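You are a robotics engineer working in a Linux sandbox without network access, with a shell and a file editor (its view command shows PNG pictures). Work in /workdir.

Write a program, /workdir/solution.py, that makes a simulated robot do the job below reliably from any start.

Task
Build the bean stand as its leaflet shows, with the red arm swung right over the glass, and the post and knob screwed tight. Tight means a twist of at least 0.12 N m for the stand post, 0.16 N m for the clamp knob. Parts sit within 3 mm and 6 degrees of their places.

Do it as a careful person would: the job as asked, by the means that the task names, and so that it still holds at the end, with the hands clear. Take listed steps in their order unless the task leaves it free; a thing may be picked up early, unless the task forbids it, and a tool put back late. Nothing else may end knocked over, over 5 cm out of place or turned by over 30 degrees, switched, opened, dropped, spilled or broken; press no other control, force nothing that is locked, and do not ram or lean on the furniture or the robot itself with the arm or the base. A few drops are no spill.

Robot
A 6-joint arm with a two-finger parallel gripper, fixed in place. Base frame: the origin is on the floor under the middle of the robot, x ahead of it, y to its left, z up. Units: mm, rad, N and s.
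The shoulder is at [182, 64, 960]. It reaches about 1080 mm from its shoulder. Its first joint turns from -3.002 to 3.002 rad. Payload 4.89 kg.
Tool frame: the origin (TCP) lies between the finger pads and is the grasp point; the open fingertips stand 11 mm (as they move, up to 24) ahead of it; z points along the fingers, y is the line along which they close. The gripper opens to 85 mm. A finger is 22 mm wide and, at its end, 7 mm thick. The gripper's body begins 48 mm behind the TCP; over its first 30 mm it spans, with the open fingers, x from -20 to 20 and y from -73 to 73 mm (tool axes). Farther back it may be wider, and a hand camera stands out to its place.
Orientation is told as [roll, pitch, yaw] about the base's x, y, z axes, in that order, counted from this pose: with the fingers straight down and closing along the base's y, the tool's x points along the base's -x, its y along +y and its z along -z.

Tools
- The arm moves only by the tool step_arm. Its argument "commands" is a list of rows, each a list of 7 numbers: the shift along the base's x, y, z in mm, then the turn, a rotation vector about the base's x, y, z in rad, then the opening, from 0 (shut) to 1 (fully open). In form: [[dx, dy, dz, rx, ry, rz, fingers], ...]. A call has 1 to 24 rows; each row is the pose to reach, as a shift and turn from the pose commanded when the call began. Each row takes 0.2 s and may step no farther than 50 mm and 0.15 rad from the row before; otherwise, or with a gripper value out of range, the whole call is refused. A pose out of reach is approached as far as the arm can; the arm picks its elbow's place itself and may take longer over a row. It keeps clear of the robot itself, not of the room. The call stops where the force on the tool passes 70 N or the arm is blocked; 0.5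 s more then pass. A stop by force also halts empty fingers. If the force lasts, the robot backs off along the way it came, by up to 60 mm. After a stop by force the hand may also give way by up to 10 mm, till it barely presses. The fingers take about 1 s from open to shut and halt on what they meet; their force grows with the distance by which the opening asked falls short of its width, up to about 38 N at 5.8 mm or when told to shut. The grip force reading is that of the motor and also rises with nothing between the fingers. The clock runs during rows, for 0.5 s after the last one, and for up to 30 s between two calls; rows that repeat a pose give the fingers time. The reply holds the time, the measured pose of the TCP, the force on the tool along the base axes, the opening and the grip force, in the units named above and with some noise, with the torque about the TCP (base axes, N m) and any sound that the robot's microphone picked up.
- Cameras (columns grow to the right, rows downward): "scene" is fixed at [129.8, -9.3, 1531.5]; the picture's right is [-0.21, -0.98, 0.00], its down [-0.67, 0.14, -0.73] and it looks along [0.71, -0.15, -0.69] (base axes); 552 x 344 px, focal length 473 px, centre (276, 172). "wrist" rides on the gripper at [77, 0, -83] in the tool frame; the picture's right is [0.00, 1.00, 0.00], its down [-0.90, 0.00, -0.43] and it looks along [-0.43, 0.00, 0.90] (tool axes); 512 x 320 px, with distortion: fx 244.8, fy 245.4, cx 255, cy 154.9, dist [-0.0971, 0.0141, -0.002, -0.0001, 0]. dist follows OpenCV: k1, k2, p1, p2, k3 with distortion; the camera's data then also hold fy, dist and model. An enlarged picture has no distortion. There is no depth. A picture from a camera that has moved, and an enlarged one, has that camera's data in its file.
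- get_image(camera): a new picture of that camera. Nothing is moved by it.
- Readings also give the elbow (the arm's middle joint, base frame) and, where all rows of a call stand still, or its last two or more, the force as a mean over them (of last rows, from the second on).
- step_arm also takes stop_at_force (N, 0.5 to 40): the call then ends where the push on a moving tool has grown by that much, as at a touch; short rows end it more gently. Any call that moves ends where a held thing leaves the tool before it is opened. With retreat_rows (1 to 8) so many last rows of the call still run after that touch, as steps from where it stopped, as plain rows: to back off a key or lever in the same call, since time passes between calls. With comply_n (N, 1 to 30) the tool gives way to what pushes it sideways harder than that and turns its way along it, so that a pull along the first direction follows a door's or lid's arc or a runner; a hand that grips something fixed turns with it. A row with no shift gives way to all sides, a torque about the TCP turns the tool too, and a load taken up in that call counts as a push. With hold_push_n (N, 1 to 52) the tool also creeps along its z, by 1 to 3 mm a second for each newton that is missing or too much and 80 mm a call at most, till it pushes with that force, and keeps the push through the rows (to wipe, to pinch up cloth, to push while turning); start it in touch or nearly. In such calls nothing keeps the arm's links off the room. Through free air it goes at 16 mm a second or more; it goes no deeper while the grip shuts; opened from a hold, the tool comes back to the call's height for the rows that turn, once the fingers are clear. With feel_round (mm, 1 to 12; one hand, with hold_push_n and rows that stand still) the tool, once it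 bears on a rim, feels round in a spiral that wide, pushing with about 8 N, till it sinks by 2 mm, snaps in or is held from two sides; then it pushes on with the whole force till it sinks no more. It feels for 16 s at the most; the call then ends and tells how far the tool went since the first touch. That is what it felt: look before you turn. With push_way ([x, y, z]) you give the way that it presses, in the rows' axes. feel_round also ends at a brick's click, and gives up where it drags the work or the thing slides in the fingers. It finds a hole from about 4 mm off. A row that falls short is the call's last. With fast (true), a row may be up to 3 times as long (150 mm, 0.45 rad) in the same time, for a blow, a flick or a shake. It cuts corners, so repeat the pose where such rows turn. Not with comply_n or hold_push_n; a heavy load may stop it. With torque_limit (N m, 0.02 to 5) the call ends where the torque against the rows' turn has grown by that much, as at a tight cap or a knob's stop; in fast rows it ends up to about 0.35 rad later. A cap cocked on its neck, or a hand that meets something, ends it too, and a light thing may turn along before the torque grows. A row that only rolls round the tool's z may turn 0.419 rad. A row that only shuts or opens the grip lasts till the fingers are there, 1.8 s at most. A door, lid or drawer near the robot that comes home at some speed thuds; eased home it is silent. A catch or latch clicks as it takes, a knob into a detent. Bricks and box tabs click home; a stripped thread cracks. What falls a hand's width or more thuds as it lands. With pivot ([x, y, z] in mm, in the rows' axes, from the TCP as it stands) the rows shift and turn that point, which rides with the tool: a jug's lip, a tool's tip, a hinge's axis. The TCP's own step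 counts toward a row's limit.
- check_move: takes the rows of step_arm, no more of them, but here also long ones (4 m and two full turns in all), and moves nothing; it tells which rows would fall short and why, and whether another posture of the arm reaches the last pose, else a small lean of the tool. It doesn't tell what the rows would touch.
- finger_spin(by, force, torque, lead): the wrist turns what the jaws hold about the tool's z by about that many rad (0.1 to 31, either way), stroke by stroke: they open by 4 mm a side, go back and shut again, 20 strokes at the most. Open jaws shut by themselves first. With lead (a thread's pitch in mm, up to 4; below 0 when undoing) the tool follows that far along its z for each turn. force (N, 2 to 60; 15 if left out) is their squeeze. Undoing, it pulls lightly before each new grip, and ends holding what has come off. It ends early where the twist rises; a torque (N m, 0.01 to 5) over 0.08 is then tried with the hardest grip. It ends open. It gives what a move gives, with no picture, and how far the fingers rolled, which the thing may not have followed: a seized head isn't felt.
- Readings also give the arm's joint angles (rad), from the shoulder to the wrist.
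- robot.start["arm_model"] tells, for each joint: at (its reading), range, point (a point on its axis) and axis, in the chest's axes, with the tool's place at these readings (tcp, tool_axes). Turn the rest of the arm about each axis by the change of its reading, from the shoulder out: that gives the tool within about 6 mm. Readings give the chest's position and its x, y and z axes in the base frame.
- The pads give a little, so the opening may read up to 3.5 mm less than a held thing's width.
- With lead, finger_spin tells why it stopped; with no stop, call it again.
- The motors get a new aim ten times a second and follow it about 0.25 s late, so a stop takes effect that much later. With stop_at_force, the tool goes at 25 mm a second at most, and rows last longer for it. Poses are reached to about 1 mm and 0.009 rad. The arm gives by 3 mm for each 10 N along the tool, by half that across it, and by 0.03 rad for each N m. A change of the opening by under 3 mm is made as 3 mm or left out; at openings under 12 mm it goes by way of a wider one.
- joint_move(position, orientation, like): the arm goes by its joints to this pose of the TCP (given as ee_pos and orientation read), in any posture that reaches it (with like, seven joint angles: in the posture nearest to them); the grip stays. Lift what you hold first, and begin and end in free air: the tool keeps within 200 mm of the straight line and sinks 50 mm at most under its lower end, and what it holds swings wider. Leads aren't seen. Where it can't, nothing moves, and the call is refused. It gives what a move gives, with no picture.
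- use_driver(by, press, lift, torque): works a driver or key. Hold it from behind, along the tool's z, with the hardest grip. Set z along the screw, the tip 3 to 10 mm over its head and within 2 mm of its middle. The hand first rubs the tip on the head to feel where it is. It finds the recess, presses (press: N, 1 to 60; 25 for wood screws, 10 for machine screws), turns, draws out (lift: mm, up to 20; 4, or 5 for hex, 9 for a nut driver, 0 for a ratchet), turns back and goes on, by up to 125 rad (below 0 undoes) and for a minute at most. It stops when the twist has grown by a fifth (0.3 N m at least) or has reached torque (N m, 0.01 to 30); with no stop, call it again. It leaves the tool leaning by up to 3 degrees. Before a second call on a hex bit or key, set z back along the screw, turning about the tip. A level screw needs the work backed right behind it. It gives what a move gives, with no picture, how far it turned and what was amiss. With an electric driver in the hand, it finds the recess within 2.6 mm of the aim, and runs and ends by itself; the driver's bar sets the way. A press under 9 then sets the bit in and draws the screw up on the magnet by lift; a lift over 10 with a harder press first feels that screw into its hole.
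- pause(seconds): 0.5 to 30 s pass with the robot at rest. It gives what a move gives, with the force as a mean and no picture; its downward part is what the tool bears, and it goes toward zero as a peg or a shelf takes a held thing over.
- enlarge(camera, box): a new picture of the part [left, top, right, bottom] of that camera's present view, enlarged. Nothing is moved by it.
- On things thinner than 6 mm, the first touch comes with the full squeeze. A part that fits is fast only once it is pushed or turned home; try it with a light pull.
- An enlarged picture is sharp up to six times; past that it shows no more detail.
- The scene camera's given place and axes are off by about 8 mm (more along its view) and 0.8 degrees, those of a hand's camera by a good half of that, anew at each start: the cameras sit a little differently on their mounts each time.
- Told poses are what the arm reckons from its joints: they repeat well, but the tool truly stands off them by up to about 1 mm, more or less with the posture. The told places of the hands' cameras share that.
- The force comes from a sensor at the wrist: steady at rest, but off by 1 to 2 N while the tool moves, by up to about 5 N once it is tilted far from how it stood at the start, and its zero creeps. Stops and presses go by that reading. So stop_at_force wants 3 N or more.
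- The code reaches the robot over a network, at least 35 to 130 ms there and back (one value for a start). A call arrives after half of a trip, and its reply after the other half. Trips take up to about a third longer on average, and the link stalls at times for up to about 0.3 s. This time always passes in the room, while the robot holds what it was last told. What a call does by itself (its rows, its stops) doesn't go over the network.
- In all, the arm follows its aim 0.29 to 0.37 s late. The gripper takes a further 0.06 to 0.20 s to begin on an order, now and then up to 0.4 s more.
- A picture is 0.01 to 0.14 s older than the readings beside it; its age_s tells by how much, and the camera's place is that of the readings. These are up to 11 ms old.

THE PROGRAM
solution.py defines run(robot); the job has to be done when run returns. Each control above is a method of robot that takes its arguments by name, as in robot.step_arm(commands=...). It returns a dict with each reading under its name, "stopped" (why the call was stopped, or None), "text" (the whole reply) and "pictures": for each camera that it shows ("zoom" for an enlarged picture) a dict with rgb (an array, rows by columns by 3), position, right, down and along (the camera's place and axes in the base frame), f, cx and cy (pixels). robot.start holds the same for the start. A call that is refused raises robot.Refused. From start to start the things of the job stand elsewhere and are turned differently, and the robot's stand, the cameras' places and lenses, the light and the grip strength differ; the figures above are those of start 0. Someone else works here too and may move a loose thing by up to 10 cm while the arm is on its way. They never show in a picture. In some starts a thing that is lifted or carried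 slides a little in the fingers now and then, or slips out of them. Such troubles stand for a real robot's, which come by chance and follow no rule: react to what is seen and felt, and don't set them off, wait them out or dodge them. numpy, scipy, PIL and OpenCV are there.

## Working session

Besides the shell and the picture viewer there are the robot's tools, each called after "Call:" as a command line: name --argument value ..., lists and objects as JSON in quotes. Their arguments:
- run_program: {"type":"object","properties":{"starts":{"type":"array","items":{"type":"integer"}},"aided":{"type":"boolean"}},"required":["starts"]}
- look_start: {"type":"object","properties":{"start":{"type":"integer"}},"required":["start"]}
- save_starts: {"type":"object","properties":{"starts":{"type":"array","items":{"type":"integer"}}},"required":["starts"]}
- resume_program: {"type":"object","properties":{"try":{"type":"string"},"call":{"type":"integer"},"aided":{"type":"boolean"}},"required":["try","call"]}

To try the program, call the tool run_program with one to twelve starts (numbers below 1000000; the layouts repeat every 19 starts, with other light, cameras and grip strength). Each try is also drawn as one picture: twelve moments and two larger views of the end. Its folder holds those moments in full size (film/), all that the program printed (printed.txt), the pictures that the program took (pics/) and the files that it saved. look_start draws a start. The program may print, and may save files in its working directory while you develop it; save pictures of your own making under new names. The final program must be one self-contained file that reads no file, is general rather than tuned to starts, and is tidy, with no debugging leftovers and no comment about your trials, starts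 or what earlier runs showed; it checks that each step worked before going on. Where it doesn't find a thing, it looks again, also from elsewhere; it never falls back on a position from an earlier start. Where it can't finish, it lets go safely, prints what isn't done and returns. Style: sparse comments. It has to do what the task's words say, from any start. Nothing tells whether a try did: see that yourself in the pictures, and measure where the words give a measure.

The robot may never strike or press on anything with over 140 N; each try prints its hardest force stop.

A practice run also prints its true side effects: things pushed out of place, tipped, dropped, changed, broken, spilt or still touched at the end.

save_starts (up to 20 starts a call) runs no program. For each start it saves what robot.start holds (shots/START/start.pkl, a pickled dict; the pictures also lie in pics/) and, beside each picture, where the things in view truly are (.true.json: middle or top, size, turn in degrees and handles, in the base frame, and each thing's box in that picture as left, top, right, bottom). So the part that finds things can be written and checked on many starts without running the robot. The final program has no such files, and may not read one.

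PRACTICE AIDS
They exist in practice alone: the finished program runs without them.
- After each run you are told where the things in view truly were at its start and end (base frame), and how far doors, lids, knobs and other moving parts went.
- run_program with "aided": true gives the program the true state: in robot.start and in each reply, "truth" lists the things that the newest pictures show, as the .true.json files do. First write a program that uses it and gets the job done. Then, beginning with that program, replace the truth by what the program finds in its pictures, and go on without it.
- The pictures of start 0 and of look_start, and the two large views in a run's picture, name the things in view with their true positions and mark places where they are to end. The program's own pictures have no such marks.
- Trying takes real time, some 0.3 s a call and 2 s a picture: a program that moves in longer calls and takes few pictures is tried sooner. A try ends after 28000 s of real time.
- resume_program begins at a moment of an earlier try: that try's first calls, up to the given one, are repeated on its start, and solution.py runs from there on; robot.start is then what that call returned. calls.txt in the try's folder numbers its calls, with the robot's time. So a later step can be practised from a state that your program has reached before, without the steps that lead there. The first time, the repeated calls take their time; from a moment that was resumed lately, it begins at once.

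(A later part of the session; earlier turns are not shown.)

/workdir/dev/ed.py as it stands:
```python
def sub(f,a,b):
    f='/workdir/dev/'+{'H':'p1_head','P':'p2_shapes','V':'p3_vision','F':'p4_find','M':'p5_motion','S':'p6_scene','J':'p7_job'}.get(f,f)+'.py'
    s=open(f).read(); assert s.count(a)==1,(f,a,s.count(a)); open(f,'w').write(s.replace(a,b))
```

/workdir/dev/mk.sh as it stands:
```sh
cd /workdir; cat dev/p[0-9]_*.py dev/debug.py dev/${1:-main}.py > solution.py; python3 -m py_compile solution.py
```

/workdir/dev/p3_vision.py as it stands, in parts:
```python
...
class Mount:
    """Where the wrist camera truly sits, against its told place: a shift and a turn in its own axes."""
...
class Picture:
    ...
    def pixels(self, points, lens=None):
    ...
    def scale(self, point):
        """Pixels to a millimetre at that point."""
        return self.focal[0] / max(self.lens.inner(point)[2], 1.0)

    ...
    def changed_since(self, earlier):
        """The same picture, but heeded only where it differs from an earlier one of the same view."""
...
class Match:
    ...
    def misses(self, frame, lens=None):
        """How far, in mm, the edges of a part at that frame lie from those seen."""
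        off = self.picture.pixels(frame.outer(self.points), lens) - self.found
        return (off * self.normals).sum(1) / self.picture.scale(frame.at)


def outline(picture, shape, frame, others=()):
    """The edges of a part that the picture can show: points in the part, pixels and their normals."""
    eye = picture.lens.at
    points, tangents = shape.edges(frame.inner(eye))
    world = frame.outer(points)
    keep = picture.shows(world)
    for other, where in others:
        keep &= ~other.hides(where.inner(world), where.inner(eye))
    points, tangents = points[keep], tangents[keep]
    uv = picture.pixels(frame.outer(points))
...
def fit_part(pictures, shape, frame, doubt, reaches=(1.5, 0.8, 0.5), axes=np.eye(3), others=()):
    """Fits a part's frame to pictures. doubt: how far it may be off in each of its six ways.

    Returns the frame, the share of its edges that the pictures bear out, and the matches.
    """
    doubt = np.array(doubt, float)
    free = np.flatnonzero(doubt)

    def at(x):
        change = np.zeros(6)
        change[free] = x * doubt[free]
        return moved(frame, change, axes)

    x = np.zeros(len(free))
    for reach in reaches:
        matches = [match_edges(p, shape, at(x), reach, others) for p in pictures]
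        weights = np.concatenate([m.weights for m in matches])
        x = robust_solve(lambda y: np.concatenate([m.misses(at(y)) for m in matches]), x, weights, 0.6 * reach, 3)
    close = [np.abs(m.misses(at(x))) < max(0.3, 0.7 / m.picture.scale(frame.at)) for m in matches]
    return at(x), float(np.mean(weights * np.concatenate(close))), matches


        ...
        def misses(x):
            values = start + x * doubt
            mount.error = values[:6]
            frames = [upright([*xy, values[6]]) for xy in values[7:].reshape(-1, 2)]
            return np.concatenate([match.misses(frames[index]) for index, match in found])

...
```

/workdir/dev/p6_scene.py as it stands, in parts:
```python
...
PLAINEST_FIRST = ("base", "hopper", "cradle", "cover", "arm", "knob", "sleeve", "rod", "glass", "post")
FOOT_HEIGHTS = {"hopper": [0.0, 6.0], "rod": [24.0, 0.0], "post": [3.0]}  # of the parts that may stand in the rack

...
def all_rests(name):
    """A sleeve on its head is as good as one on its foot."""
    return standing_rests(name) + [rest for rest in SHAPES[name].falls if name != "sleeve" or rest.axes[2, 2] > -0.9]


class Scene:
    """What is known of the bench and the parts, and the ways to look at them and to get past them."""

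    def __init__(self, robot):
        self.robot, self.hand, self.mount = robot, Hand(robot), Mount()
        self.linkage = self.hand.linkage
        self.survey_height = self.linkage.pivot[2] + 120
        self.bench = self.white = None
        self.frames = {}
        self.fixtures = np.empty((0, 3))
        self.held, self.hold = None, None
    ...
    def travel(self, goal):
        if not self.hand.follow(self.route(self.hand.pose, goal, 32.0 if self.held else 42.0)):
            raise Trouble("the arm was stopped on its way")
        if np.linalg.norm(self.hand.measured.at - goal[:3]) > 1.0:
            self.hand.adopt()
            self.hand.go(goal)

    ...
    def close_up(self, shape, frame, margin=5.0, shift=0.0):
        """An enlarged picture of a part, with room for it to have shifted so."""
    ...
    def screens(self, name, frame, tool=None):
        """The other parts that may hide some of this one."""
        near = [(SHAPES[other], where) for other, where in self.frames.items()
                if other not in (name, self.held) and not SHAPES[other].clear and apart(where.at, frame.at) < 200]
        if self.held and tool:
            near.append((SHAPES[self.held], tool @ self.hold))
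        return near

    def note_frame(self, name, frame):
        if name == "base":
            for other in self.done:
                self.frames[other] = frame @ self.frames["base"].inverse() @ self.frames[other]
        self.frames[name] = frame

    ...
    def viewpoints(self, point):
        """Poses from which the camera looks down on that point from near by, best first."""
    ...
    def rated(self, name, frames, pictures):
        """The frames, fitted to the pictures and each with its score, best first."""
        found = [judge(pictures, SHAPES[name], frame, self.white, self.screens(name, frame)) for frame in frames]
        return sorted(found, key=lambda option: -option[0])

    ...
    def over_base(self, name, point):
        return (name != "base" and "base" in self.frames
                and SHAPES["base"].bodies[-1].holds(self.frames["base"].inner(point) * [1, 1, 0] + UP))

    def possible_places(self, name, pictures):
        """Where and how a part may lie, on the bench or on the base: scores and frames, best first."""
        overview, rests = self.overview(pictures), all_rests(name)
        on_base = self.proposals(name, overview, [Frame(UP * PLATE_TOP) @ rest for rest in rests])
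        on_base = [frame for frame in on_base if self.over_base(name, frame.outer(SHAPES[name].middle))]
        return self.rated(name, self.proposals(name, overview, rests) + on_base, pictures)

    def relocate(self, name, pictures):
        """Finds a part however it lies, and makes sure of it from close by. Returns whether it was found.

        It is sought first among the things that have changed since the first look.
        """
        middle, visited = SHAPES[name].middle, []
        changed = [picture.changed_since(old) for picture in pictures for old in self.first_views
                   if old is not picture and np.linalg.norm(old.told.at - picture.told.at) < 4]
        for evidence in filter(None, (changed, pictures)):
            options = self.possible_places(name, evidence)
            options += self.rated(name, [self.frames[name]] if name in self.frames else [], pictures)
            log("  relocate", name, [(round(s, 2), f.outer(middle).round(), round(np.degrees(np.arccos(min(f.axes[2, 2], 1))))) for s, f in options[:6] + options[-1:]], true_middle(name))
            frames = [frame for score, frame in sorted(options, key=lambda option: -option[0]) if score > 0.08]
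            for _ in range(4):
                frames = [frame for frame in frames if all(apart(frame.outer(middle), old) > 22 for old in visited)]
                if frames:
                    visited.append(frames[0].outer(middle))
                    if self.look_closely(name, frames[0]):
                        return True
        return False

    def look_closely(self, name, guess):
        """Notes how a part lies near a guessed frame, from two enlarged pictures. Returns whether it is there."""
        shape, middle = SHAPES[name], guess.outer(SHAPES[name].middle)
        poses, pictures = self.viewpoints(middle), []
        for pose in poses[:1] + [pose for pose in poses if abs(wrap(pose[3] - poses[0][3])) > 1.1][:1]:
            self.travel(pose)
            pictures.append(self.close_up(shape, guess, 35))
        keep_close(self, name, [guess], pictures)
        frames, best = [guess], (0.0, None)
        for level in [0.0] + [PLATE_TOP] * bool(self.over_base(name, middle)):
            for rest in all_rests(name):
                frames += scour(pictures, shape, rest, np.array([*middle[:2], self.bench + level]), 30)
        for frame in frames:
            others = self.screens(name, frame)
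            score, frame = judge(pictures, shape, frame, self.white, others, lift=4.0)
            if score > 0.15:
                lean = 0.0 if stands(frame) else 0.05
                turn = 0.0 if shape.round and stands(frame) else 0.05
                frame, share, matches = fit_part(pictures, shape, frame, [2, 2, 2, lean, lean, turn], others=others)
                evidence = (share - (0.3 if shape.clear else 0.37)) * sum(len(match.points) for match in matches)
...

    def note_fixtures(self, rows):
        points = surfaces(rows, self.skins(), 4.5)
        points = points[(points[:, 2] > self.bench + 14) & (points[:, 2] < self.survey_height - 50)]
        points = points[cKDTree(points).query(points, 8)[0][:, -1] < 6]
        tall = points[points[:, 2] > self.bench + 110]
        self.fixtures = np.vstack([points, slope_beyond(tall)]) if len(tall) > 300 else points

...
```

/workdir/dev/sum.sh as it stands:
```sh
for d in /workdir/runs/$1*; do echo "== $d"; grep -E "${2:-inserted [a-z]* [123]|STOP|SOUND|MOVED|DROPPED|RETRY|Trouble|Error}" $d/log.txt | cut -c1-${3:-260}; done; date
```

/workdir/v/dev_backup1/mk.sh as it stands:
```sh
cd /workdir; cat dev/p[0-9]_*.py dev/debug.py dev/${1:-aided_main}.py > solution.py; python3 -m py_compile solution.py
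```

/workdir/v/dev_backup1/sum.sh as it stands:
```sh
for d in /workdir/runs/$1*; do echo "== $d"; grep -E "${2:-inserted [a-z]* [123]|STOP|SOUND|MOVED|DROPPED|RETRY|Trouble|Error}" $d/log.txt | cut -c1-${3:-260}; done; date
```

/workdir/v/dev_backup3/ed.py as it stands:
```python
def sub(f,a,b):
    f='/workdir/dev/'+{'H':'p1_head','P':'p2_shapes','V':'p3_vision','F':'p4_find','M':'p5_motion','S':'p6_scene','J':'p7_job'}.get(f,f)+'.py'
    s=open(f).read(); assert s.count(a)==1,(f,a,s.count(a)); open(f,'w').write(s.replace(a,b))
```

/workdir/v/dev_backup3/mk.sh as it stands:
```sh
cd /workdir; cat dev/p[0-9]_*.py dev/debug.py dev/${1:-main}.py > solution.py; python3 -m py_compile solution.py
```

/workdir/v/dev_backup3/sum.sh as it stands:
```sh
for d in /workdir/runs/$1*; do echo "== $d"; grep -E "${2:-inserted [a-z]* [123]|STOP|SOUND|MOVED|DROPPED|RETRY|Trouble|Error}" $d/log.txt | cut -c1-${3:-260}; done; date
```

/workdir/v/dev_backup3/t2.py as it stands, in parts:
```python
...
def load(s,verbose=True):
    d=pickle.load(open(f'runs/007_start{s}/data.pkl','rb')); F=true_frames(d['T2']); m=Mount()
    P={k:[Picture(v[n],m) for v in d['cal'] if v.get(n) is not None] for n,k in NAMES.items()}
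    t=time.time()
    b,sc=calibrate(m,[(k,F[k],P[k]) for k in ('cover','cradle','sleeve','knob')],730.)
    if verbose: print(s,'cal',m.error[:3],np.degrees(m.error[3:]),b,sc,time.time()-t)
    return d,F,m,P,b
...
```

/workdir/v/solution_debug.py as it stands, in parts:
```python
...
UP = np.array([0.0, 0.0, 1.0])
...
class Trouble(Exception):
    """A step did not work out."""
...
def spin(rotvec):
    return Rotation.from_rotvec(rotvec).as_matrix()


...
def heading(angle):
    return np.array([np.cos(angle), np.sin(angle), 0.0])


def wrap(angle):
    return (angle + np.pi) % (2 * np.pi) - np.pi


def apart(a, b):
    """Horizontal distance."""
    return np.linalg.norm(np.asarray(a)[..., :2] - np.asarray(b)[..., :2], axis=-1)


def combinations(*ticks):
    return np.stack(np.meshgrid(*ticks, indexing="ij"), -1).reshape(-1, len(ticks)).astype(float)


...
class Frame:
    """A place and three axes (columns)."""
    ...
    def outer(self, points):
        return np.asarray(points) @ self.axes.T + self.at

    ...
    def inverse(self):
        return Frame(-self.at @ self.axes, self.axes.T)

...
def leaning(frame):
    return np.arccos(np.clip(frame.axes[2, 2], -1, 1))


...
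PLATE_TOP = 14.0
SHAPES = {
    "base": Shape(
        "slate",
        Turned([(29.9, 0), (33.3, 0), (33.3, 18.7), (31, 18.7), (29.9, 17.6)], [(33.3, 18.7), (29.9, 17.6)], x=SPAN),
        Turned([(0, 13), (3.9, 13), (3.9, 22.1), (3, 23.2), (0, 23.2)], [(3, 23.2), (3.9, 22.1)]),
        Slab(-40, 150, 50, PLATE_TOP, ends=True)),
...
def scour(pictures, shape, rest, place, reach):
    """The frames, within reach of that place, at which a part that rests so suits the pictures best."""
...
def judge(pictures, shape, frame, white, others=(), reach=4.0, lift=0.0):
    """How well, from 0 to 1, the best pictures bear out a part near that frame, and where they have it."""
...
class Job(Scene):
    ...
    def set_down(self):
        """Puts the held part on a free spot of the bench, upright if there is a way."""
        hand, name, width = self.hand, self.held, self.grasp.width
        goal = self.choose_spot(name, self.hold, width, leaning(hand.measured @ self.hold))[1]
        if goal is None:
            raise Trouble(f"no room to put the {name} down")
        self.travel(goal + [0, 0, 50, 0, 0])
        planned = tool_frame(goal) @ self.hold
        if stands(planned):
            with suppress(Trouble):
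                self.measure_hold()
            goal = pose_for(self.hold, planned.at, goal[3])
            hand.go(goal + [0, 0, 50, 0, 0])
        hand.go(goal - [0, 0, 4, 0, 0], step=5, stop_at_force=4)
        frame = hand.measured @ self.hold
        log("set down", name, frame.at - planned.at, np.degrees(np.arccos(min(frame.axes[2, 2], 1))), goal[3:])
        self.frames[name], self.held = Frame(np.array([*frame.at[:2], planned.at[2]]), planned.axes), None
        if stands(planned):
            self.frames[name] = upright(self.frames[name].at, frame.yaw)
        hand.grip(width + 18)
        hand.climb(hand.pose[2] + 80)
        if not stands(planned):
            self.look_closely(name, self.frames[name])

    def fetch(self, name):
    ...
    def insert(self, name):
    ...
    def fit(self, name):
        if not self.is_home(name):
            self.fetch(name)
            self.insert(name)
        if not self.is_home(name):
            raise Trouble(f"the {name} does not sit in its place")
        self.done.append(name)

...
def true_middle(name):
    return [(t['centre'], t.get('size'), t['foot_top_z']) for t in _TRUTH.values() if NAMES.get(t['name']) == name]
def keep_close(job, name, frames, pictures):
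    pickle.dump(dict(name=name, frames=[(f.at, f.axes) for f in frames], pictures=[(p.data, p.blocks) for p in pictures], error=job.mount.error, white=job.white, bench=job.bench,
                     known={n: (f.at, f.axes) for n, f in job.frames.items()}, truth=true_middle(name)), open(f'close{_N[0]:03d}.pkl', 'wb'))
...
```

View /workdir/v/a.png

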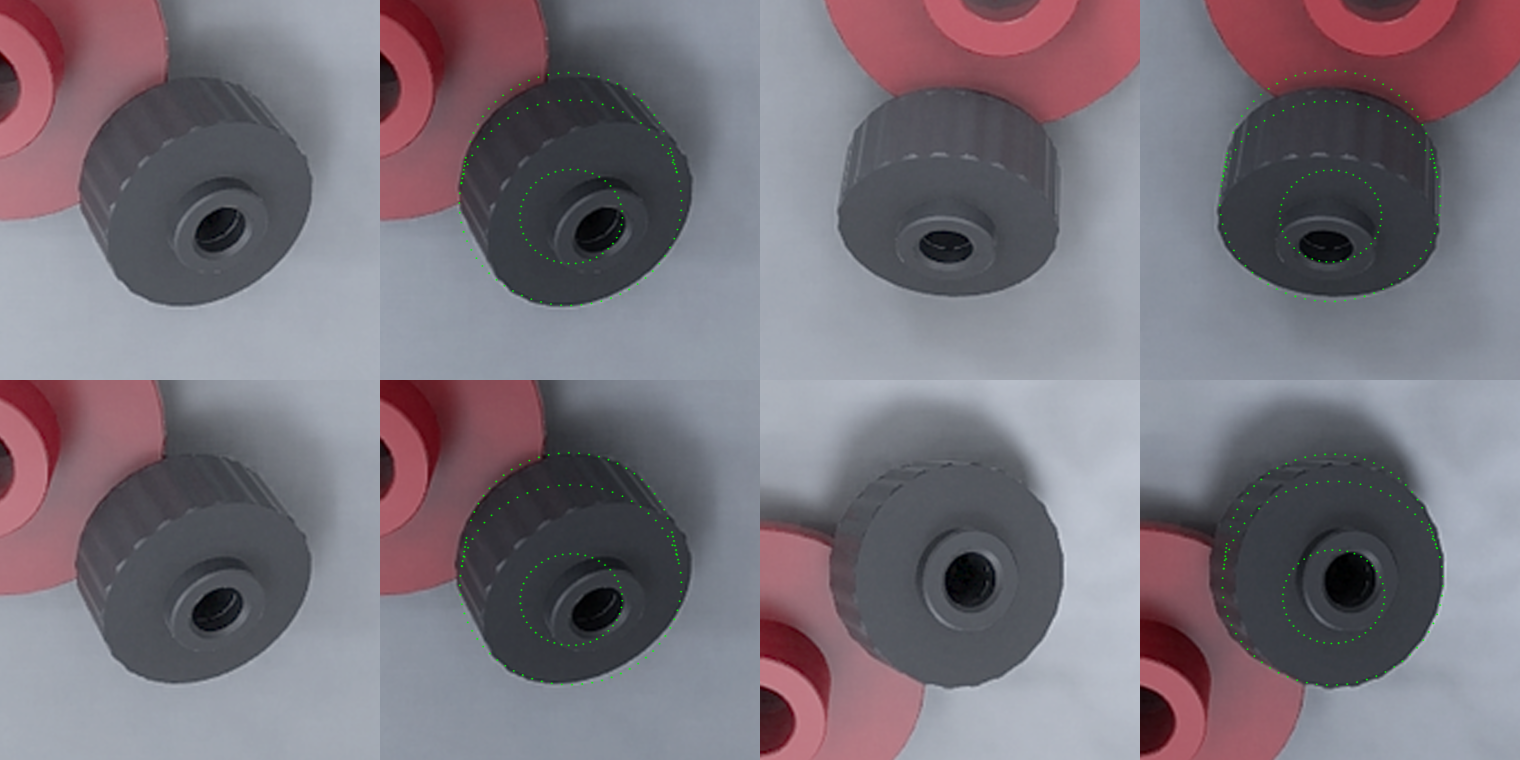

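```bash
cd /workdir && python3 - <<'E'
import sys; sys.path.insert(0,'dev')
from ed import sub
s=open('/workdir/dev/p6_scene.py').read()
a=s.index('    def relocate(self'); b=s.index('    def note_fixtures')
new='''    def relocate(self, name, pictures):
        """Finds a part however it lies, and makes sure of it from close by. Returns whether it was found."""
        middle, visited, sightings = SHAPES[name].middle, [], [(0.0, None)]
        changed = [picture.changed_since(old) for picture in pictures for old in self.first_views
                   if old is not picture and np.linalg.norm(old.told.at - picture.told.at) < 4]
        options = self.possible_places(name, pictures)
        options += self.rated(name, [self.frames[name]] if name in self.frames else [], pictures)
        if changed:
            options += [(3 * score, frame) for score, frame in self.possible_places(name, changed)]
        options.sort(key=lambda option: -option[0])
        log("  relocate", name, [(round(s, 2), f.outer(middle).round(), round(np.degrees(leaning(f)))) for s, f in options[:8]], true_middle(name))
        for score, frame in options:
            if score < 0.1 or len(visited) == 8 or sightings[-1][0] > SURE:
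                break
            if all(apart(frame.outer(middle), old) > 22 for old in visited):
                visited.append(frame.outer(middle))
                sightings.append(self.look_closely(name, frame))
        cover, frame = max(sightings, key=lambda sighting: sighting[0])
        found = cover > (0.28 if SHAPES[name].clear else 0.38)
        if found:
            self.note_frame(name, frame)
        return found

    def look_closely(self, name, guess):
        """How a part lies near a guessed frame, from two enlarged pictures: the share of it seen, and its frame."""
        shape, middle = SHAPES[name], guess.outer(SHAPES[name].middle)
        poses, pictures = self.viewpoints(middle), []
        for pose in poses[:1] + [pose for pose in poses if abs(wrap(pose[3] - poses[0][3])) > 1.1][:1]:
            self.travel(pose)
            pictures.append(self.close_up(shape, guess, 35))
        keep_close(self, name, [guess], pictures)
        frames = [guess]
        for level in [0.0] + [PLATE_TOP] * bool(self.over_base(name, middle)):
            for rest in all_rests(name):
                frames += scour(pictures, shape, rest, np.array([*middle[:2], self.bench + level]), 30)
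        fits = self.close_fits(name, frames, pictures)
        if fits and fits[0][0] < SURE:
            propped = [frame for _, rough in fits[:2] for frame in leans(shape, rough)]
            fits = sorted(fits + self.close_fits(name, propped, pictures), key=lambda fit: -fit[0])
        note("close", name, pictures[0], shape, fits[0][1], fits[0][0], (), np.degrees(leaning(fits[0][1]))) if fits else log("  nothing there")
        return fits[0] if fits else (0.0, None)

    def close_fits(self, name, frames, pictures):
        """The likeliest of these frames, fitted to the pictures, each with the share of it seen: best first."""
        shape, fits = SHAPES[name], []
        rough = [judge(pictures, shape, frame, self.white, self.screens(name, frame), lift=4.0) for frame in frames]
        for score, frame in sorted(rough, key=lambda option: -option[0])[:8]:
            lean = 0.0 if leaning(frame) < 0.01 else 0.05
            doubt = [2, 2, 2, lean, lean, lean if shape.round else 0.05]
            if score > 0.15:
                frame, _, matches = fit_part(pictures, shape, frame, doubt, others=self.screens(name, frame))
                seen = np.concatenate([match.stretches_seen(frame) for match in matches])
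                fits.append((seen.sum() / (len(seen) + 10), frame))
        return sorted(fits, key=lambda fit: -fit[0])

'''
open('/workdir/dev/p6_scene.py','w').write(s[:a]+new+s[b:])
sub('S','''FOOT_HEIGHTS =''','''SURE = 0.5  # the share of a part's edges that leaves no doubt of it
FOOT_HEIGHTS =''')
sub('S','''

class Scene:''','''

def leans(shape, frame):
    """The frame as it would be with the part propped up on something, from any side."""
    middle, floor = Frame(frame.outer(shape.middle)), frame.outer(shape.spots)[:, 2].min()
    for side, angle in combinations(np.arange(8) * np.pi / 4, [0.2, 0.4]):
        propped = middle @ Frame(np.zeros(3), spin(heading(side) * angle)) @ middle.inverse() @ frame
        yield Frame(propped.at + UP * max(floor - propped.outer(shape.spots)[:, 2].min() - 2, 0), propped.axes)


class Scene:''')
sub('V','''        return (off * self.normals).sum(1) / self.picture.scale(frame.at)
''','''        return (off * self.normals).sum(1) / self.picture.scale(frame.at)

    def borne_out(self, frame):
        """How well, from 0 to 1, each point of a part at that frame lies on an edge seen."""
        return self.weights * (np.abs(self.misses(frame)) < max(0.3, 0.7 / self.picture.scale(frame.at)))

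    def stretches_seen(self, frame):
        """The same for stretches of the picture, so that edges that fall on one another count once."""
        cells = np.round(self.picture.pixels(frame.outer(self.points)) / (3 * self.picture.scale(frame.at)))
        index = np.unique(cells, axis=0, return_inverse=True)[1].ravel()
        return np.bincount(index, self.borne_out(frame)) / np.bincount(index)
''')
sub('V','''    close = [np.abs(m.misses(at(x))) < max(0.3, 0.7 / m.picture.scale(frame.at)) for m in matches]
    return at(x), float(np.mean(weights * np.concatenate(close))), matches
''','''    return at(x), float(np.concatenate([m.borne_out(at(x)) for m in matches]).mean()), matches
''')
sub('J','''            self.look_closely(name, self.frames[name])
''','''            seen, frame = self.look_closely(name, self.frames[name])
            if seen < 0.28:
                raise Trouble(f"the {name} did not stay where it was put")
            self.frames[name] = frame
''')
E
cat > dev/t27.py <<'E'
exec(open('/workdir/dev/lib.py').read())
log=keep_close=lambda *a:None
def note(*a): pass
for f in sorted(glob.glob('/workdir/runs/*/close*.pkl'))[int(sys.argv[1])::2]:
    D=pickle.load(open(f,'rb')); name=D['name']; shape=SHAPES[name]
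    J=Scene.__new__(Scene); J.mount=Mount(); J.mount.error=D['error']; J.white=D['white']; J.bench=D['bench']; J.held=None; J.done=[]
    J.frames={n:Frame(*v) for n,v in D['known'].items()}
    pictures=[Picture(d,J.mount,b) for d,b in D['pictures']]; it=iter(pictures)
    J.viewpoints=lambda m:[np.array([0,0,0,2.0*k,0]) for k in range(len(pictures))]; J.travel=lambda p:None; J.close_up=lambda *a:next(it)
    t0=time.time()
    try: c,frame=J.look_closely(name,Frame(*D['frames'][0]))
    except Trouble as e: print(f,e); continue
    if frame:
        t=D['truth'][0][0] if D.get('truth') else None
        print(f[14:-4],name,'cover %.2f'%c,'lean %.0f'%np.degrees(leaning(frame)),'off',None if t is None else round(float(np.linalg.norm(t-frame.outer(shape.middle)))),'%.1fs'%(time.time()-t0),flush=True)
E
(OMP_NUM_THREADS=1 python3 dev/t27.py 0 > v/c0.txt &  OMP_NUM_THREADS=1 python3 dev/t27.py 1 > v/c1.txt; wait); cat v/c0.txt v/c1.txt | sort -k2,2 -k4,4n | awk '$4<0.66 || $8>3'
```

```text
040_start64/close080 cover cover 0.87 lean 0 off None 1.3s
029_start23/close002 cradle cover 0.62 lean 0 off 1 0.7s
030_start40/close009 glass cover 0.14 lean 86 off 257 2.4s
030_start40/close008 glass cover 0.16 lean 93 off 143 2.5s
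028_start47/close012 glass cover 0.17 lean 86 off 180 1.7s
028_start47/close013 glass cover 0.17 lean 86 off 181 1.7s
028_start47/close010 glass cover 0.21 lean 88 off 502 2.0s
028_start47/close008 glass cover 0.23 lean 88 off 502 2.0s
031_start44/close008 glass cover 0.32 lean 86 off 2 2.6s
029_start23/close016 glass cover 0.38 lean 85 off 1 2.3s
029_start23/close013 glass cover 0.40 lean 85 off 1 2.2s
030_start40/close014 glass cover 0.46 lean 87 off 1 2.3s
030_start28/close013 glass cover 0.47 lean 0 off 3 3.4s
030_start40/close011 glass cover 0.49 lean 87 off 1 2.3s
030_start40/close018 glass cover 0.50 lean 85 off 1 1.1s
030_start40/close022 glass cover 0.51 lean 86 off 2 1.1s
029_start47/close008 glass cover 0.54 lean 0 off 1 1.2s
040_start61/close069 hopper cover 0.19 lean 92 off None 4.6s
040_start61/close068 hopper cover 0.21 lean 93 off None 3.8s
040_start61/close064 hopper cover 0.22 lean 93 off None 3.7s
040_start61/close060 hopper cover 0.26 lean 89 off None 7.0s
040_start61/close071 hopper cover 0.26 lean 90 off None 4.4s
032_start49/close091 hopper cover 0.33 lean 92 off 51 3.6s
032_start49/close104 hopper cover 0.34 lean 91 off 51 3.7s
032_start49/close096 hopper cover 0.35 lean 91 off 51 3.7s
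032_start49/close100 hopper cover 0.35 lean 91 off 51 3.8s
032_start46/close069 hopper cover 0.53 lean 75 off 1 2.8s
033_start60/close051 hopper cover 0.64 lean 72 off None 2.8s
040_start61/close075 hopper cover 0.88 lean 0 off None 2.5s
032_start48/close091 knob cover 0.24 lean 111 off 249 2.5s
032_start48/close055 knob cover 0.25 lean 91 off 282 2.4s
032_start48/close058 knob cover 0.25 lean 90 off 254 2.5s
032_start48/close089 knob cover 0.27 lean 96 off 286 2.4s
032_start48/close075 knob cover 0.29 lean 89 off 255 1.4s
032_start48/close115 knob cover 0.29 lean 89 off 242 1.5s
032_start48/close062 knob cover 0.32 lean 99 off 231 1.4s
032_start48/close067 knob cover 0.33 lean 179 off 230 1.3s
032_start48/close105 knob cover 0.34 lean 99 off 244 1.4s
032_start48/close081 knob cover 0.36 lean 88 off 261 1.2s
032_start48/close093 knob cover 0.37 lean 99 off 246 1.3s
029_start23/close062 knob cover 0.52 lean 0 off 1 1.4s
029_start23/close069 knob cover 0.55 lean 0 off 0 1.4s
029_start23/close055 knob cover 0.56 lean 0 off 1 1.4s
029_start23/close049 knob cover 0.57 lean 0 off 0 1.3s
029_start47/close058 knob cover 0.65 lean 0 off 1 0.6s
032_start49/close014 post cover 0.31 lean 0 off 26 2.6s
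032_start49/close024 post cover 0.37 lean 0 off 18 2.9s
032_start49/close017 post cover 0.38 lean 0 off 21 2.9s
032_start49/close032 post cover 0.39 lean 0 off 12 2.9s
032_start45/close020 post cover 0.43 lean 91 off 11 3.4s
031_start43/close014 post cover 0.51 lean 91 off 11 2.0s
029_start47/close020 post cover 0.63 lean 0 off 1 1.8s
032_start49/close035 sleeve cover 0.62 lean 0 off 1 0.5s
```

```bash
cd /workdir && cat v/c0.txt v/c1.txt | grep "start48.* knob" | sort | awk '$4>0.5'; cat dev/drop_main.py; sh dev/mk.sh
```

```text
032_start48/close051 knob cover 0.69 lean 156 off 1 1.5s
032_start48/close072 knob cover 0.73 lean 156 off 1 1.4s
032_start48/close086 knob cover 0.72 lean 156 off 1 1.5s
032_start48/close099 knob cover 0.69 lean 155 off 2 1.6s
032_start48/close110 knob cover 0.72 lean 156 off 1 1.5s
DROPS = ["cradle", "glass", "post", "post", "sleeve", "arm", "knob", "hopper", "hopper", "rod", "cover"]
_travel = Scene.travel
_left = []
_rng = [None]
def _dropping(job, goal):
    if job.held in _left:
        name = job.held; _left.remove(name)
        poses = job.route(job.hand.pose, goal, 32.0)
        k = max(2, int(len(poses) * _rng[0].uniform(0.25, 0.9)))
        job.hand.follow(poses[:k])
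        job.hand.grip(job.hand.opening + 25)
        job.hand.grip(0)
        job.robot.get_image(camera='scene')
        log("DROPPED", name, 'from', (job.hand.measured @ job.hold).at, true_middle(name))
        raise Dropped("the part slipped out of the fingers")
    return _travel(job, goal)
Scene.travel = _dropping
_run = run
def run(robot):
    _rng[0] = np.random.default_rng(int(robot.start["pictures"]["wrist"]["rgb"].sum()) + SEED)
    _left[:] = dict.fromkeys(n for n in DROPS if _rng[0].random() < SHARE)
    log("will drop", _left)
    try:
        _run(Spy(robot))
    except Exception as e:
        log(traceback.format_exc()); print('FAILED', repr(e))
SEED, SHARE = 3, 0.45
```

Call:
run_program --starts '[65,66,67,68]'

```text
start 65: the program ran to its end; ended at 888 s after 467 calls; force stops 0; side effects: none; picture: runs/041_start65/film.png
truly, at the start (base frame, mm): stand base middle [752.0, 150.0, 741.0], turned -53.0 degrees; glass cradle middle [970.0, -49.0, 742.0], turned -31.0 degrees; measuring glass middle [871.0, -65.0, 763.0], turned 133.0 degrees; spacer sleeve middle [566.0, 107.0, 745.0], turned -89.0 degrees; swing arm middle [712.0, 7.0, 741.0], turned -73.0 degrees; bean hopper middle [535.0, 262.0, 772.0], turned 5.0 degrees; stopper rod middle [578.0, 211.0, 806.0], turned -45.0 degrees; hopper cover middle [674.0, -107.0, 742.0], turned -171.0 degrees; stand post middle [537.0, 170.0, 800.0], turned -45.0 degrees; clamp knob middle [608.0, -28.0, 741.0], turned -172.0 degrees
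truly, at the end (base frame, mm): stand base middle [752.0, 150.0, 741.0], turned -53.0 degrees; glass cradle middle [779.0, 114.0, 756.0], turned -58.0 degrees; measuring glass middle [780.0, 113.0, 781.0], turned 145.0 degrees; spacer sleeve middle [719.0, 194.0, 830.0], turned -38.0 degrees; swing arm middle [751.0, 152.0, 854.0], turned -53.0 degrees; bean hopper middle [779.0, 114.0, 868.0], turned 18.0 degrees; stopper rod middle [780.0, 113.0, 900.0], turned -54.0 degrees; hopper cover middle [780.0, 113.0, 917.0], turned -149.0 degrees; stand post middle [719.0, 194.0, 810.0], turned -59.0 degrees; clamp knob middle [719.0, 194.0, 878.0], turned -158.0 degrees; bean stand leaflet middle [862.0, 319.0, 863.0], turned -49.0 degrees
truly, parts that move: brown mailer left inner wall turns from 90 (shut) to 0 (open) degrees: 0 at the start, 0 to 0 on the way, 0 at the end; brown mailer left wall top turns from 90 (shut) to 0 (open) degrees: 0 at the start, 0 to 0 on the way, 0 at the end; brown mailer left front ear turns from 90 (shut) to 0 (open) degrees: -0 at the start, -0 to -0 on the way, -0 at the end; brown mailer left outer wall turns from 90 (shut) to 0 (open) degrees: -0 at the start, -0 to -0 on the way, -0 at the end; brown mailer left back ear turns from 90 (shut) to 0 (open) degrees: 0 at the start, 0 to 0 on the way, 0 at the end; brown mailer left lid wing turns from 90 (shut) to 0 (open) degrees: 0 at the start, 0 to 0 on the way, 0 at the end
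The bean stand is built.

start 66: the program ran to its end; ended at 917 s after 430 calls; force stops 0; side effects: none; picture: runs/041_start66/film.png
truly, at the start (base frame, mm): stand base middle [860.0, 6.0, 741.0], turned 149.0 degrees; glass cradle middle [933.0, -220.0, 742.0], turned -63.0 degrees; measuring glass middle [796.0, -135.0, 763.0], turned -117.0 degrees; spacer sleeve middle [716.0, -164.0, 745.0], turned 88.0 degrees; swing arm middle [679.0, -61.0, 741.0], turned 14.0 degrees; bean hopper middle [521.0, 60.0, 772.0], turned -93.0 degrees; stopper rod middle [649.0, 69.0, 806.0], turned -45.0 degrees; hopper cover middle [1047.0, -192.0, 742.0], turned -67.0 degrees; stand post middle [608.0, 28.0, 800.0], turned -45.0 degrees; clamp knob middle [735.0, -227.0, 741.0], turned 132.0 degrees; green bulb adapter middle [514.0, 158.0, 777.0], turned -45.0 degrees; blue bulb adapter middle [457.0, 101.0, 777.0], turned -45.0 degrees; blue bulb middle [453.0, 218.0, 772.0], turned -45.0 degrees; red bulb middle [397.0, 162.0, 772.0], turned -45.0 degrees; yellow bulb adapter middle [392.0, 279.0, 777.0], turned -45.0 degrees; dome night light middle [336.0, 223.0, 773.0], turned -45.0 degrees
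truly, at the end (base frame, mm): stand base middle [860.0, 6.0, 741.0], turned 149.0 degrees; glass cradle middle [822.0, 29.0, 756.0], turned -26.0 degrees; measuring glass middle [822.0, 28.0, 781.0], turned -105.0 degrees; spacer sleeve middle [907.0, -23.0, 830.0], turned 116.0 degrees; swing arm middle [862.0, 5.0, 854.0], turned 148.0 degrees; bean hopper middle [822.0, 29.0, 868.0], turned -62.0 degrees; stopper rod middle [821.0, 29.0, 900.0], turned -47.0 degrees; hopper cover middle [821.0, 29.0, 917.0], turned -64.0 degrees; stand post middle [907.0, -23.0, 810.0], turned -74.0 degrees; clamp knob middle [907.0, -23.0, 878.0], turned 155.0 degrees; bean stand leaflet middle [970.0, 158.0, 863.0], turned -45.0 degrees; green bulb adapter middle [514.0, 158.0, 777.0], turned -45.0 degrees
truly, parts that move: brown mailer left inner wall turns from 90 (shut) to 0 (open) degrees: 0 at the start, 0 to 0 on the way, 0 at the end; brown mailer left wall top turns from 90 (shut) to 0 (open) degrees: 0 at the start, 0 to 0 on the way, 0 at the end; brown mailer left outer wall turns from 90 (shut) to 0 (open) degrees: -0 at the start, -0 to -0 on the way, -0 at the end; brown mailer left front ear turns from 90 (shut) to 0 (open) degrees: -0 at the start, -0 to -0 on the way, -0 at the end; brown mailer left back ear turns from 90 (shut) to 0 (open) degrees: 0 at the start, 0 to 0 on the way, 0 at the end; brown mailer left lid wing turns from 90 (shut) to 0 (open) degrees: 0 at the start, 0 to 0 on the way, 0 at the end
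The bean stand is built.

start 67: the program ran to its end; ended at 918 s after 428 calls; force stops 0; side effects: none; picture: runs/041_start67/film.png
truly, at the start (base frame, mm): stand base middle [911.0, -59.0, 741.0], turned -46.0 degrees; glass cradle middle [997.0, -252.0, 742.0], turned -117.0 degrees; measuring glass middle [897.0, -190.0, 763.0], turned 51.0 degrees; spacer sleeve middle [891.0, -276.0, 745.0], turned 66.0 degrees; swing arm middle [776.0, -111.0, 741.0], turned -58.0 degrees; bean hopper middle [610.0, -60.0, 772.0], turned -106.0 degrees; stopper rod middle [684.0, 34.0, 806.0], turned -45.0 degrees; hopper cover middle [786.0, -289.0, 742.0], turned -111.0 degrees; stand post middle [643.0, -7.0, 800.0], turned -45.0 degrees; clamp knob middle [703.0, -154.0, 741.0], turned -168.0 degrees; green bulb adapter middle [549.0, 122.0, 777.0], turned -45.0 degrees; blue bulb middle [489.0, 183.0, 772.0], turned -45.0 degrees; blue bulb adapter middle [493.0, 66.0, 777.0], turned -45.0 degrees; red bulb middle [432.0, 127.0, 772.0], turned -45.0 degrees; yellow bulb adapter middle [428.0, 244.0, 777.0], turned -45.0 degrees; dome night light middle [371.0, 187.0, 773.0], turned -45.0 degrees
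truly, at the end (base frame, mm): stand base middle [911.0, -59.0, 741.0], turned -46.0 degrees; glass cradle middle [942.0, -92.0, 756.0], turned -100.0 degrees; measuring glass middle [941.0, -92.0, 781.0], turned 58.0 degrees; spacer sleeve middle [873.0, -20.0, 830.0], turned 91.0 degrees; swing arm middle [909.0, -59.0, 854.0], turned -48.0 degrees; bean hopper middle [940.0, -94.0, 868.0], turned -80.0 degrees; stopper rod middle [940.0, -94.0, 900.0], turned -50.0 degrees; hopper cover middle [940.0, -95.0, 917.0], turned -63.0 degrees; stand post middle [873.0, -20.0, 810.0], turned -109.0 degrees; clamp knob middle [873.0, -20.0, 878.0], turned -147.0 degrees; bean stand leaflet middle [1009.0, 103.0, 863.0], turned -49.0 degrees; lens box middle [1057.0, -315.0, 739.0], turned 43.0 degrees
truly, parts that move: brown mailer left inner wall turns from 90 (shut) to 0 (open) degrees: 0 at the start, 0 to 0 on the way, 0 at the end; brown mailer left wall top turns from 90 (shut) to 0 (open) degrees: 0 at the start, 0 to 0 on the way, 0 at the end; brown mailer left back ear turns from 90 (shut) to 0 (open) degrees: 0 at the start, 0 to 0 on the way, 0 at the end; brown mailer left outer wall turns from 90 (shut) to 0 (open) degrees: -0 at the start, -0 to -0 on the way, -0 at the end; brown mailer left lid wing turns from 90 (shut) to 0 (open) degrees: 0 at the start, 0 to 0 on the way, 0 at the end; brown mailer left front ear turns from 90 (shut) to 0 (open) degrees: -0 at the start, -0 to -0 on the way, -0 at the end
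The bean stand is built.

start 68: the program ran to its end; ended at 938 s after 468 calls; force stops 0; side effects: none; picture: runs/041_start68/film.png
truly, at the start (base frame, mm): stand base middle [825.0, 231.0, 741.0], turned -68.0 degrees; glass cradle middle [808.0, -52.0, 742.0], turned -149.0 degrees; measuring glass middle [943.0, 94.0, 763.0], turned 133.0 degrees; spacer sleeve middle [575.0, 310.0, 745.0], turned 45.0 degrees; swing arm middle [700.0, 105.0, 741.0], turned 50.0 degrees; bean hopper middle [699.0, 427.0, 772.0], turned 124.0 degrees; stopper rod middle [649.0, 281.0, 806.0], turned -45.0 degrees; hopper cover middle [853.0, 36.0, 742.0], turned -33.0 degrees; stand post middle [608.0, 240.0, 800.0], turned -45.0 degrees; clamp knob middle [756.0, 20.0, 741.0], turned 134.0 degrees; blue bulb adapter middle [458.0, 313.0, 777.0], turned -45.0 degrees; green bulb adapter middle [514.0, 370.0, 777.0], turned -45.0 degrees; red bulb middle [397.0, 374.0, 772.0], turned -45.0 degrees; blue bulb middle [453.0, 431.0, 772.0], turned -45.0 degrees
truly, at the end (base frame, mm): stand base middle [824.0, 231.0, 741.0], turned -68.0 degrees; glass cradle middle [842.0, 189.0, 756.0], turned -75.0 degrees; measuring glass middle [842.0, 190.0, 781.0], turned 140.0 degrees; spacer sleeve middle [804.0, 282.0, 830.0], turned 82.0 degrees; swing arm middle [824.0, 233.0, 854.0], turned -67.0 degrees; bean hopper middle [842.0, 190.0, 868.0], turned 107.0 degrees; stopper rod middle [842.0, 189.0, 900.0], turned -55.0 degrees; hopper cover middle [842.0, 189.0, 917.0], turned -23.0 degrees; stand post middle [803.0, 282.0, 810.0], turned -52.0 degrees; clamp knob middle [803.0, 282.0, 878.0], turned 157.0 degrees; bean stand leaflet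 middle [985.0, 356.0, 863.0], turned -45.0 degrees
truly, parts that move: brown mailer left inner wall turns from 90 (shut) to 0 (open) degrees: 0 at the start, 0 to 0 on the way, 0 at the end; brown mailer left wall top turns from 90 (shut) to 0 (open) degrees: 0 at the start, 0 to 0 on the way, 0 at the end; brown mailer left front ear turns from 90 (shut) to 0 (open) degrees: -0 at the start, -0 to -0 on the way, -0 at the end; brown mailer left outer wall turns from 90 (shut) to 0 (open) degrees: -0 at the start, -0 to -0 on the way, -0 at the end; brown mailer left back ear turns from 90 (shut) to 0 (open) degrees: 0 at the start, 0 to 0 on the way, 0 at the end
The bean stand is built.
```

```bash
cd /workdir && sed -n '/gripped knob/,$p' runs/041_start67/log.txt | cut -c1-170 | grep -v neighbour; sh dev/sum.sh 041 'inspected|arm off'
```

```text
gripped knob [-0.26  0.54  0.44] 35.5 37.1 [-0.44  0.  ]
  [37] measure post [872.44 -21.25 744.96] 0.49 [0. 0.] [ 0.35  0.08 -0.34]
  [38] hold knob [916.89 -29.91 891.45] 0.82 [-1.55  0.25  0.41] [ 0.11  0.15 -0.  ]
  [39] hold knob [870.95 -21.32 881.32] 0.82 [ 0.27  0.04 -0.45] [ 0.07  0.07 -0.  ]
over seat knob [-0.13 -0.41  4.93] [-0.19 -0.  ]
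inserted knob 0 [1.05 0.87 8.44] [0.7, -0.8, 1.4]
['fingers rolled: 15.184', 'strokes: 6'] [872.3  -20.6  902.1   -2.8   -0.01]
['fingers rolled: 15.603', 'strokes: 6'] [872.9  -20.8  900.2   -2.68   0.  ]
['fingers rolled: 5.114', 'strokes: 5'] [872.4  -20.3  900.6   -1.51   0.01]
  twist on [0.04 0.07 0.07 0.03 0.07 0.06 0.07 0.05 0.06 0.07 0.05 0.07 0.06 0.06] [-0.2, -0.4, 0.3]
  twist [0.07 0.05 0.06 0.07 0.05 0.07 0.06 0.06 0.02 0.02 0.02 0.03 0.06 0.21] 22 [1.1, -2.3, -0.1]
  [40] measure knob [872.18 -20.73 868.74] 0.53 [0. 0.] [-0.26  0.52  0.97]
placed knob [-0.26  0.52  0.97] [0. 0.] 0.0 [  0.37   1.35 138.09] 
  [41] measure base [870.28 -21.83 730.61] 0.58 [0. 0.] [-0.68 -0.42 -0.04]
  [42] measure arm [871.54 -21.56 845.54] 0.99 [ 1.74 -1.23] [0.23 0.87 0.26]
arm off by 3.05 
  [43] measure arm [871.97 -21.66 845.47] 0.96 [ 1.75 -1.31] [ 0.43 -0.1  -0.08]
  [44] measure base [870.6  -21.64 730.58] 0.66 [0. 0.] [ 0.32  0.19 -0.03]
  [45] measure arm [871.51 -21.51 844.84] 0.92 [ 1.61 -0.94] [-0.78 -0.04  0.4 ]
arm off by 0.45 
  [46] measure knob [872.42 -20.91 867.57] 0.61 [0. 0.] [ 0.61  0.04 -1.1 ]
  twist [0.   0.24 0.29] 3 [-0.4, 0.0, -0.1]
tightened knob 
  [47] measure base [872.12 -21.63 730.57] 0.63 [0. 0.] [ 1.52  0.01 -0.01]
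  [48] measure knob [872.18 -20.73 867.75] 0.56 [0. 0.] [-1.41  0.73  0.06]
placed knob [-1.41  0.73  0.06]
  [49] measure base [870.36 -21.6  730.49] 0.6 [0. 0.] [-1.76  0.02 -0.09]
  [50] measure arm [871.47 -21.62 843.99] 0.92 [ 1.53 -0.45] [ 0.2  -0.14  0.25]
arm off by 0.49 
  [51] measure hopper [609.69 -61.01 730.13] 0.66 [0. 0.] [ 2.89  1.79 -0.23]
  [52] measure hopper [610.16 -60.75 730.25] 0.57 [0. 0.] [0.46 0.26 0.12]
gripped hopper [-0.02  0.07  0.01] 55.7 35.0 [-0.75 -0.15]
  [53] measure arm [871.39 -21.85 844.35] 0.96 [ 1.14 -0.07] [-0.08 -0.24  0.36]
  [54] hold hopper [ 984.01 -104.    870.78] 0.59 [-0.6  -0.17 -1.21] [ 0.35  0.09 -0.05]
  [55] hold hopper [940.78 -93.16 859.73] 0.65 [ 0.12 -0.22 -0.02] [ 0.2   0.09 -0.03]
over seat hopper [-0.01 -0.01  3.87] [-0.26 -0.15]
inserted hopper 0 [0.47 0.66 0.07] [-0.7, -0.3, 4.6]
  [56] measure hopper [939.54 -92.58 826.41] 0.69 [ 1.56 -1.33] [-1.47  0.71 -0.46]
placed hopper [-1.47  0.71 -0.46] [ 1.56 -1.33] 0.01 [99.12 -1.16 95.93] 
  [57] measure rod [683.9   32.66 754.41] 0.49 [0. 0.] [4.7  1.86 0.04]
  [58] measure rod [684.25  33.13 754.52] 0.47 [0. 0.] [0.35 0.47 0.11]
gripped rod [-0.36  0.59 -0.38] 11.6 37.5 [-0.17 -0.15]
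  [59] measure hopper [938.23 -92.56 826.08] 0.7 [ 1.72 -1.21] [-1.31  0.02 -0.34]
  [60] hold rod [ 902.53 -140.13  922.37] 0.81 [-1.25 -0.03  0.09] [ 0.06  0.26 -0.01]
  [61] hold rod [937.51 -92.93 922.77] 0.85 [ 0.23 -0.06 -0.46] [ 0.09  0.12 -0.01]
over seat rod [-0.56  0.6  63.55] [-0.26 -0.15]
inserted rod 0 [ 1.23 -0.77 -0.13] [-0.5, 0.0, 5.0]
  [62] measure rod [937.84 -93.71 848.89] 0.76 [ 1.61 -1.24] [-1.05 -0.69  0.82]
placed rod [-1.05 -0.69  0.82] [ 1.61 -1.24] 0.0 [ 98.71  -3.16 118.4 ] 
  [63] measure cover [ 785.11 -289.92  730.26] 0.89 [0. 0.] [-0.09  2.08 -0.1 ]
  [64] measure cover [ 785.57 -289.75  730.31] 0.86 [0. 0.] [0.46 0.17 0.05]
gripped cover [-0.43  0.48  0.17] 23.9 37.2 [-1.08 -0.15]
  [65] measure hopper [937.46 -93.91 825.97] 0.82 [ 1.76 -1.45] [-0.77 -1.35 -0.11]
  [66] measure rod [937.77 -93.91 848.78] 0.81 [ 1.44 -1.27] [-0.08 -0.2  -0.11]
  [67] hold cover [ 960.75 -135.65  969.35] 0.93 [-0.91  0.2  -0.9 ] [ 0.06  0.65 -0.01]
  [68] hold cover [939.32 -96.22 957.07] 0.91 [ 0.12  0.04 -0.15] [ 0.02  0.12 -0.  ]
over seat cover [ 0.12 -0.11  4.61] [-0.26 -0.16]
inserted cover 0 [0.46 0.92 1.82] [-0.4, -0.5, 1.1]
  [69] measure cover [939.26 -95.85 904.93] 0.9 [ 1.28 -1.52] [-0.61  0.06  0.22]
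placed cover [-0.61  0.06  0.22] [ 1.28 -1.52] 0.01 [101.23  -3.67 174.45] 
  [70] measure base [870.71 -22.56 730.5 ] 0.63 [0. 0.] [ 0.35 -0.95  0.02]
  [71] measure cover [939.52 -95.53 904.58] 0.81 [ 1.21 -1.48] [-0.19  1.19 -0.37]
inspected 2.97 [100.26  -2.96 174.08] 
== /workdir/runs/041_start65
arm off by 5.19 
arm off by 0.39 
arm off by 7.36 
arm off by -0.11 
arm off by 0.39 
inspected 1.95 [101.75   0.88 174.64] 
== /workdir/runs/041_start66
arm off by 5.49 
arm off by -0.41 
arm off by 0.34 
inspected 0.24 [ 99.77   0.07 175.52] 
== /workdir/runs/041_start67
arm off by 3.05 
arm off by 0.45 
arm off by 0.49 
inspected 2.97 [100.26  -2.96 174.08] 
== /workdir/runs/041_start68
arm off by 7.21 
arm off by 0.24 
arm off by 0.96 
arm off by 0.07 
arm off by 0.48 
inspected 1.16 [100.96   0.65 174.72] 
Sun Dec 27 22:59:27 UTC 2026
```

```bash
cd /workdir && python3 - <<'E'
import glob,re,numpy as np
for f in sorted(glob.glob('runs/0[2-9]*/log.txt')):
    t=open(f).read()
    if 'placed cover' not in t or f<'runs/025': continue
    row=[]
    off=re.findall(r'arm off by (\S+)',t)
    for n in ('hopper','rod','cover'):
        m=re.findall(r'placed %s \[(.*?)\] \[(.*?)\] \S+ \[(.*?)\]'%n,t)[-1]; row.append(np.array(m[2].split(),float)[:2].round(1))
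    m=re.findall(r'inspected \S+ \[(.*?)\]',t)
    print(f[5:16],'arm',off[-1],*row,np.array(m[-1].split(),float)[:2].round(1) if m else '')
E
```

```text
Traceback (most recent call last):
  File "<stdin>", line 8, in <module>
IndexError: list index out of range
```

```bash
cd /workdir; ls; ls dev; wc -l dev/p*.py; cat dev/mk.sh; cat dev/final.py; cat dev/ed.py
```

```text
__pycache__
dev
pics
runs
shots
solution.py
start0
v
aided_main.py
debug.py
drop_main.py
ed.py
exp1.py
final.py
grid.py
lib.py
main.py
mini.py
mk.sh
notes.py
old_job.py
p1_head.py
p2_shapes.py
p3_vision.py
p4_find.py
p5_motion.py
p6_scene.py
p7_job.py
sum.sh
survey_main.py
t1.py
t10.py
t11.py
t12.py
t13.py
t14.py
t15.py
t16.py
t17.py
t18.py
t19.py
t2.py
t20.py
t21.py
t22.py
t23.py
t24.py
t25.py
t26.py
t27.py
t28.py
t3.py
t4.py
t5.py
t6.py
t7.py
t8.py
t9.py
unused.py
   108 dev/p1_head.py
   170 dev/p2_shapes.py
   275 dev/p3_vision.py
   249 dev/p4_find.py
   181 dev/p5_motion.py
   389 dev/p6_scene.py
   592 dev/p7_job.py
  1964 total
cd /workdir; cat dev/p[0-9]_*.py dev/debug.py dev/${1:-main}.py > solution.py; python3 -m py_compile solution.py
import glob,re,sys
out=[]
for f in sorted(glob.glob('/workdir/dev/p[0-9]_*.py')):
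    for l in open(f):
        if re.match(r'\s*(log|note|keep_close)\(',l): continue
        out.append(l)
s=''.join(out)
s=re.sub(r'\n+(# -{20,})',r'\n\n\n\1',s).rstrip()+'\n'
open(sys.argv[1] if len(sys.argv)>1 else '/workdir/solution.py','w').write(s)
def sub(f,a,b):
    f='/workdir/dev/'+{'H':'p1_head','P':'p2_shapes','V':'p3_vision','F':'p4_find','M':'p5_motion','S':'p6_scene','J':'p7_job'}.get(f,f)+'.py'
    s=open(f).read(); assert s.count(a)==1,(f,a,s.count(a)); open(f,'w').write(s.replace(a,b))
```

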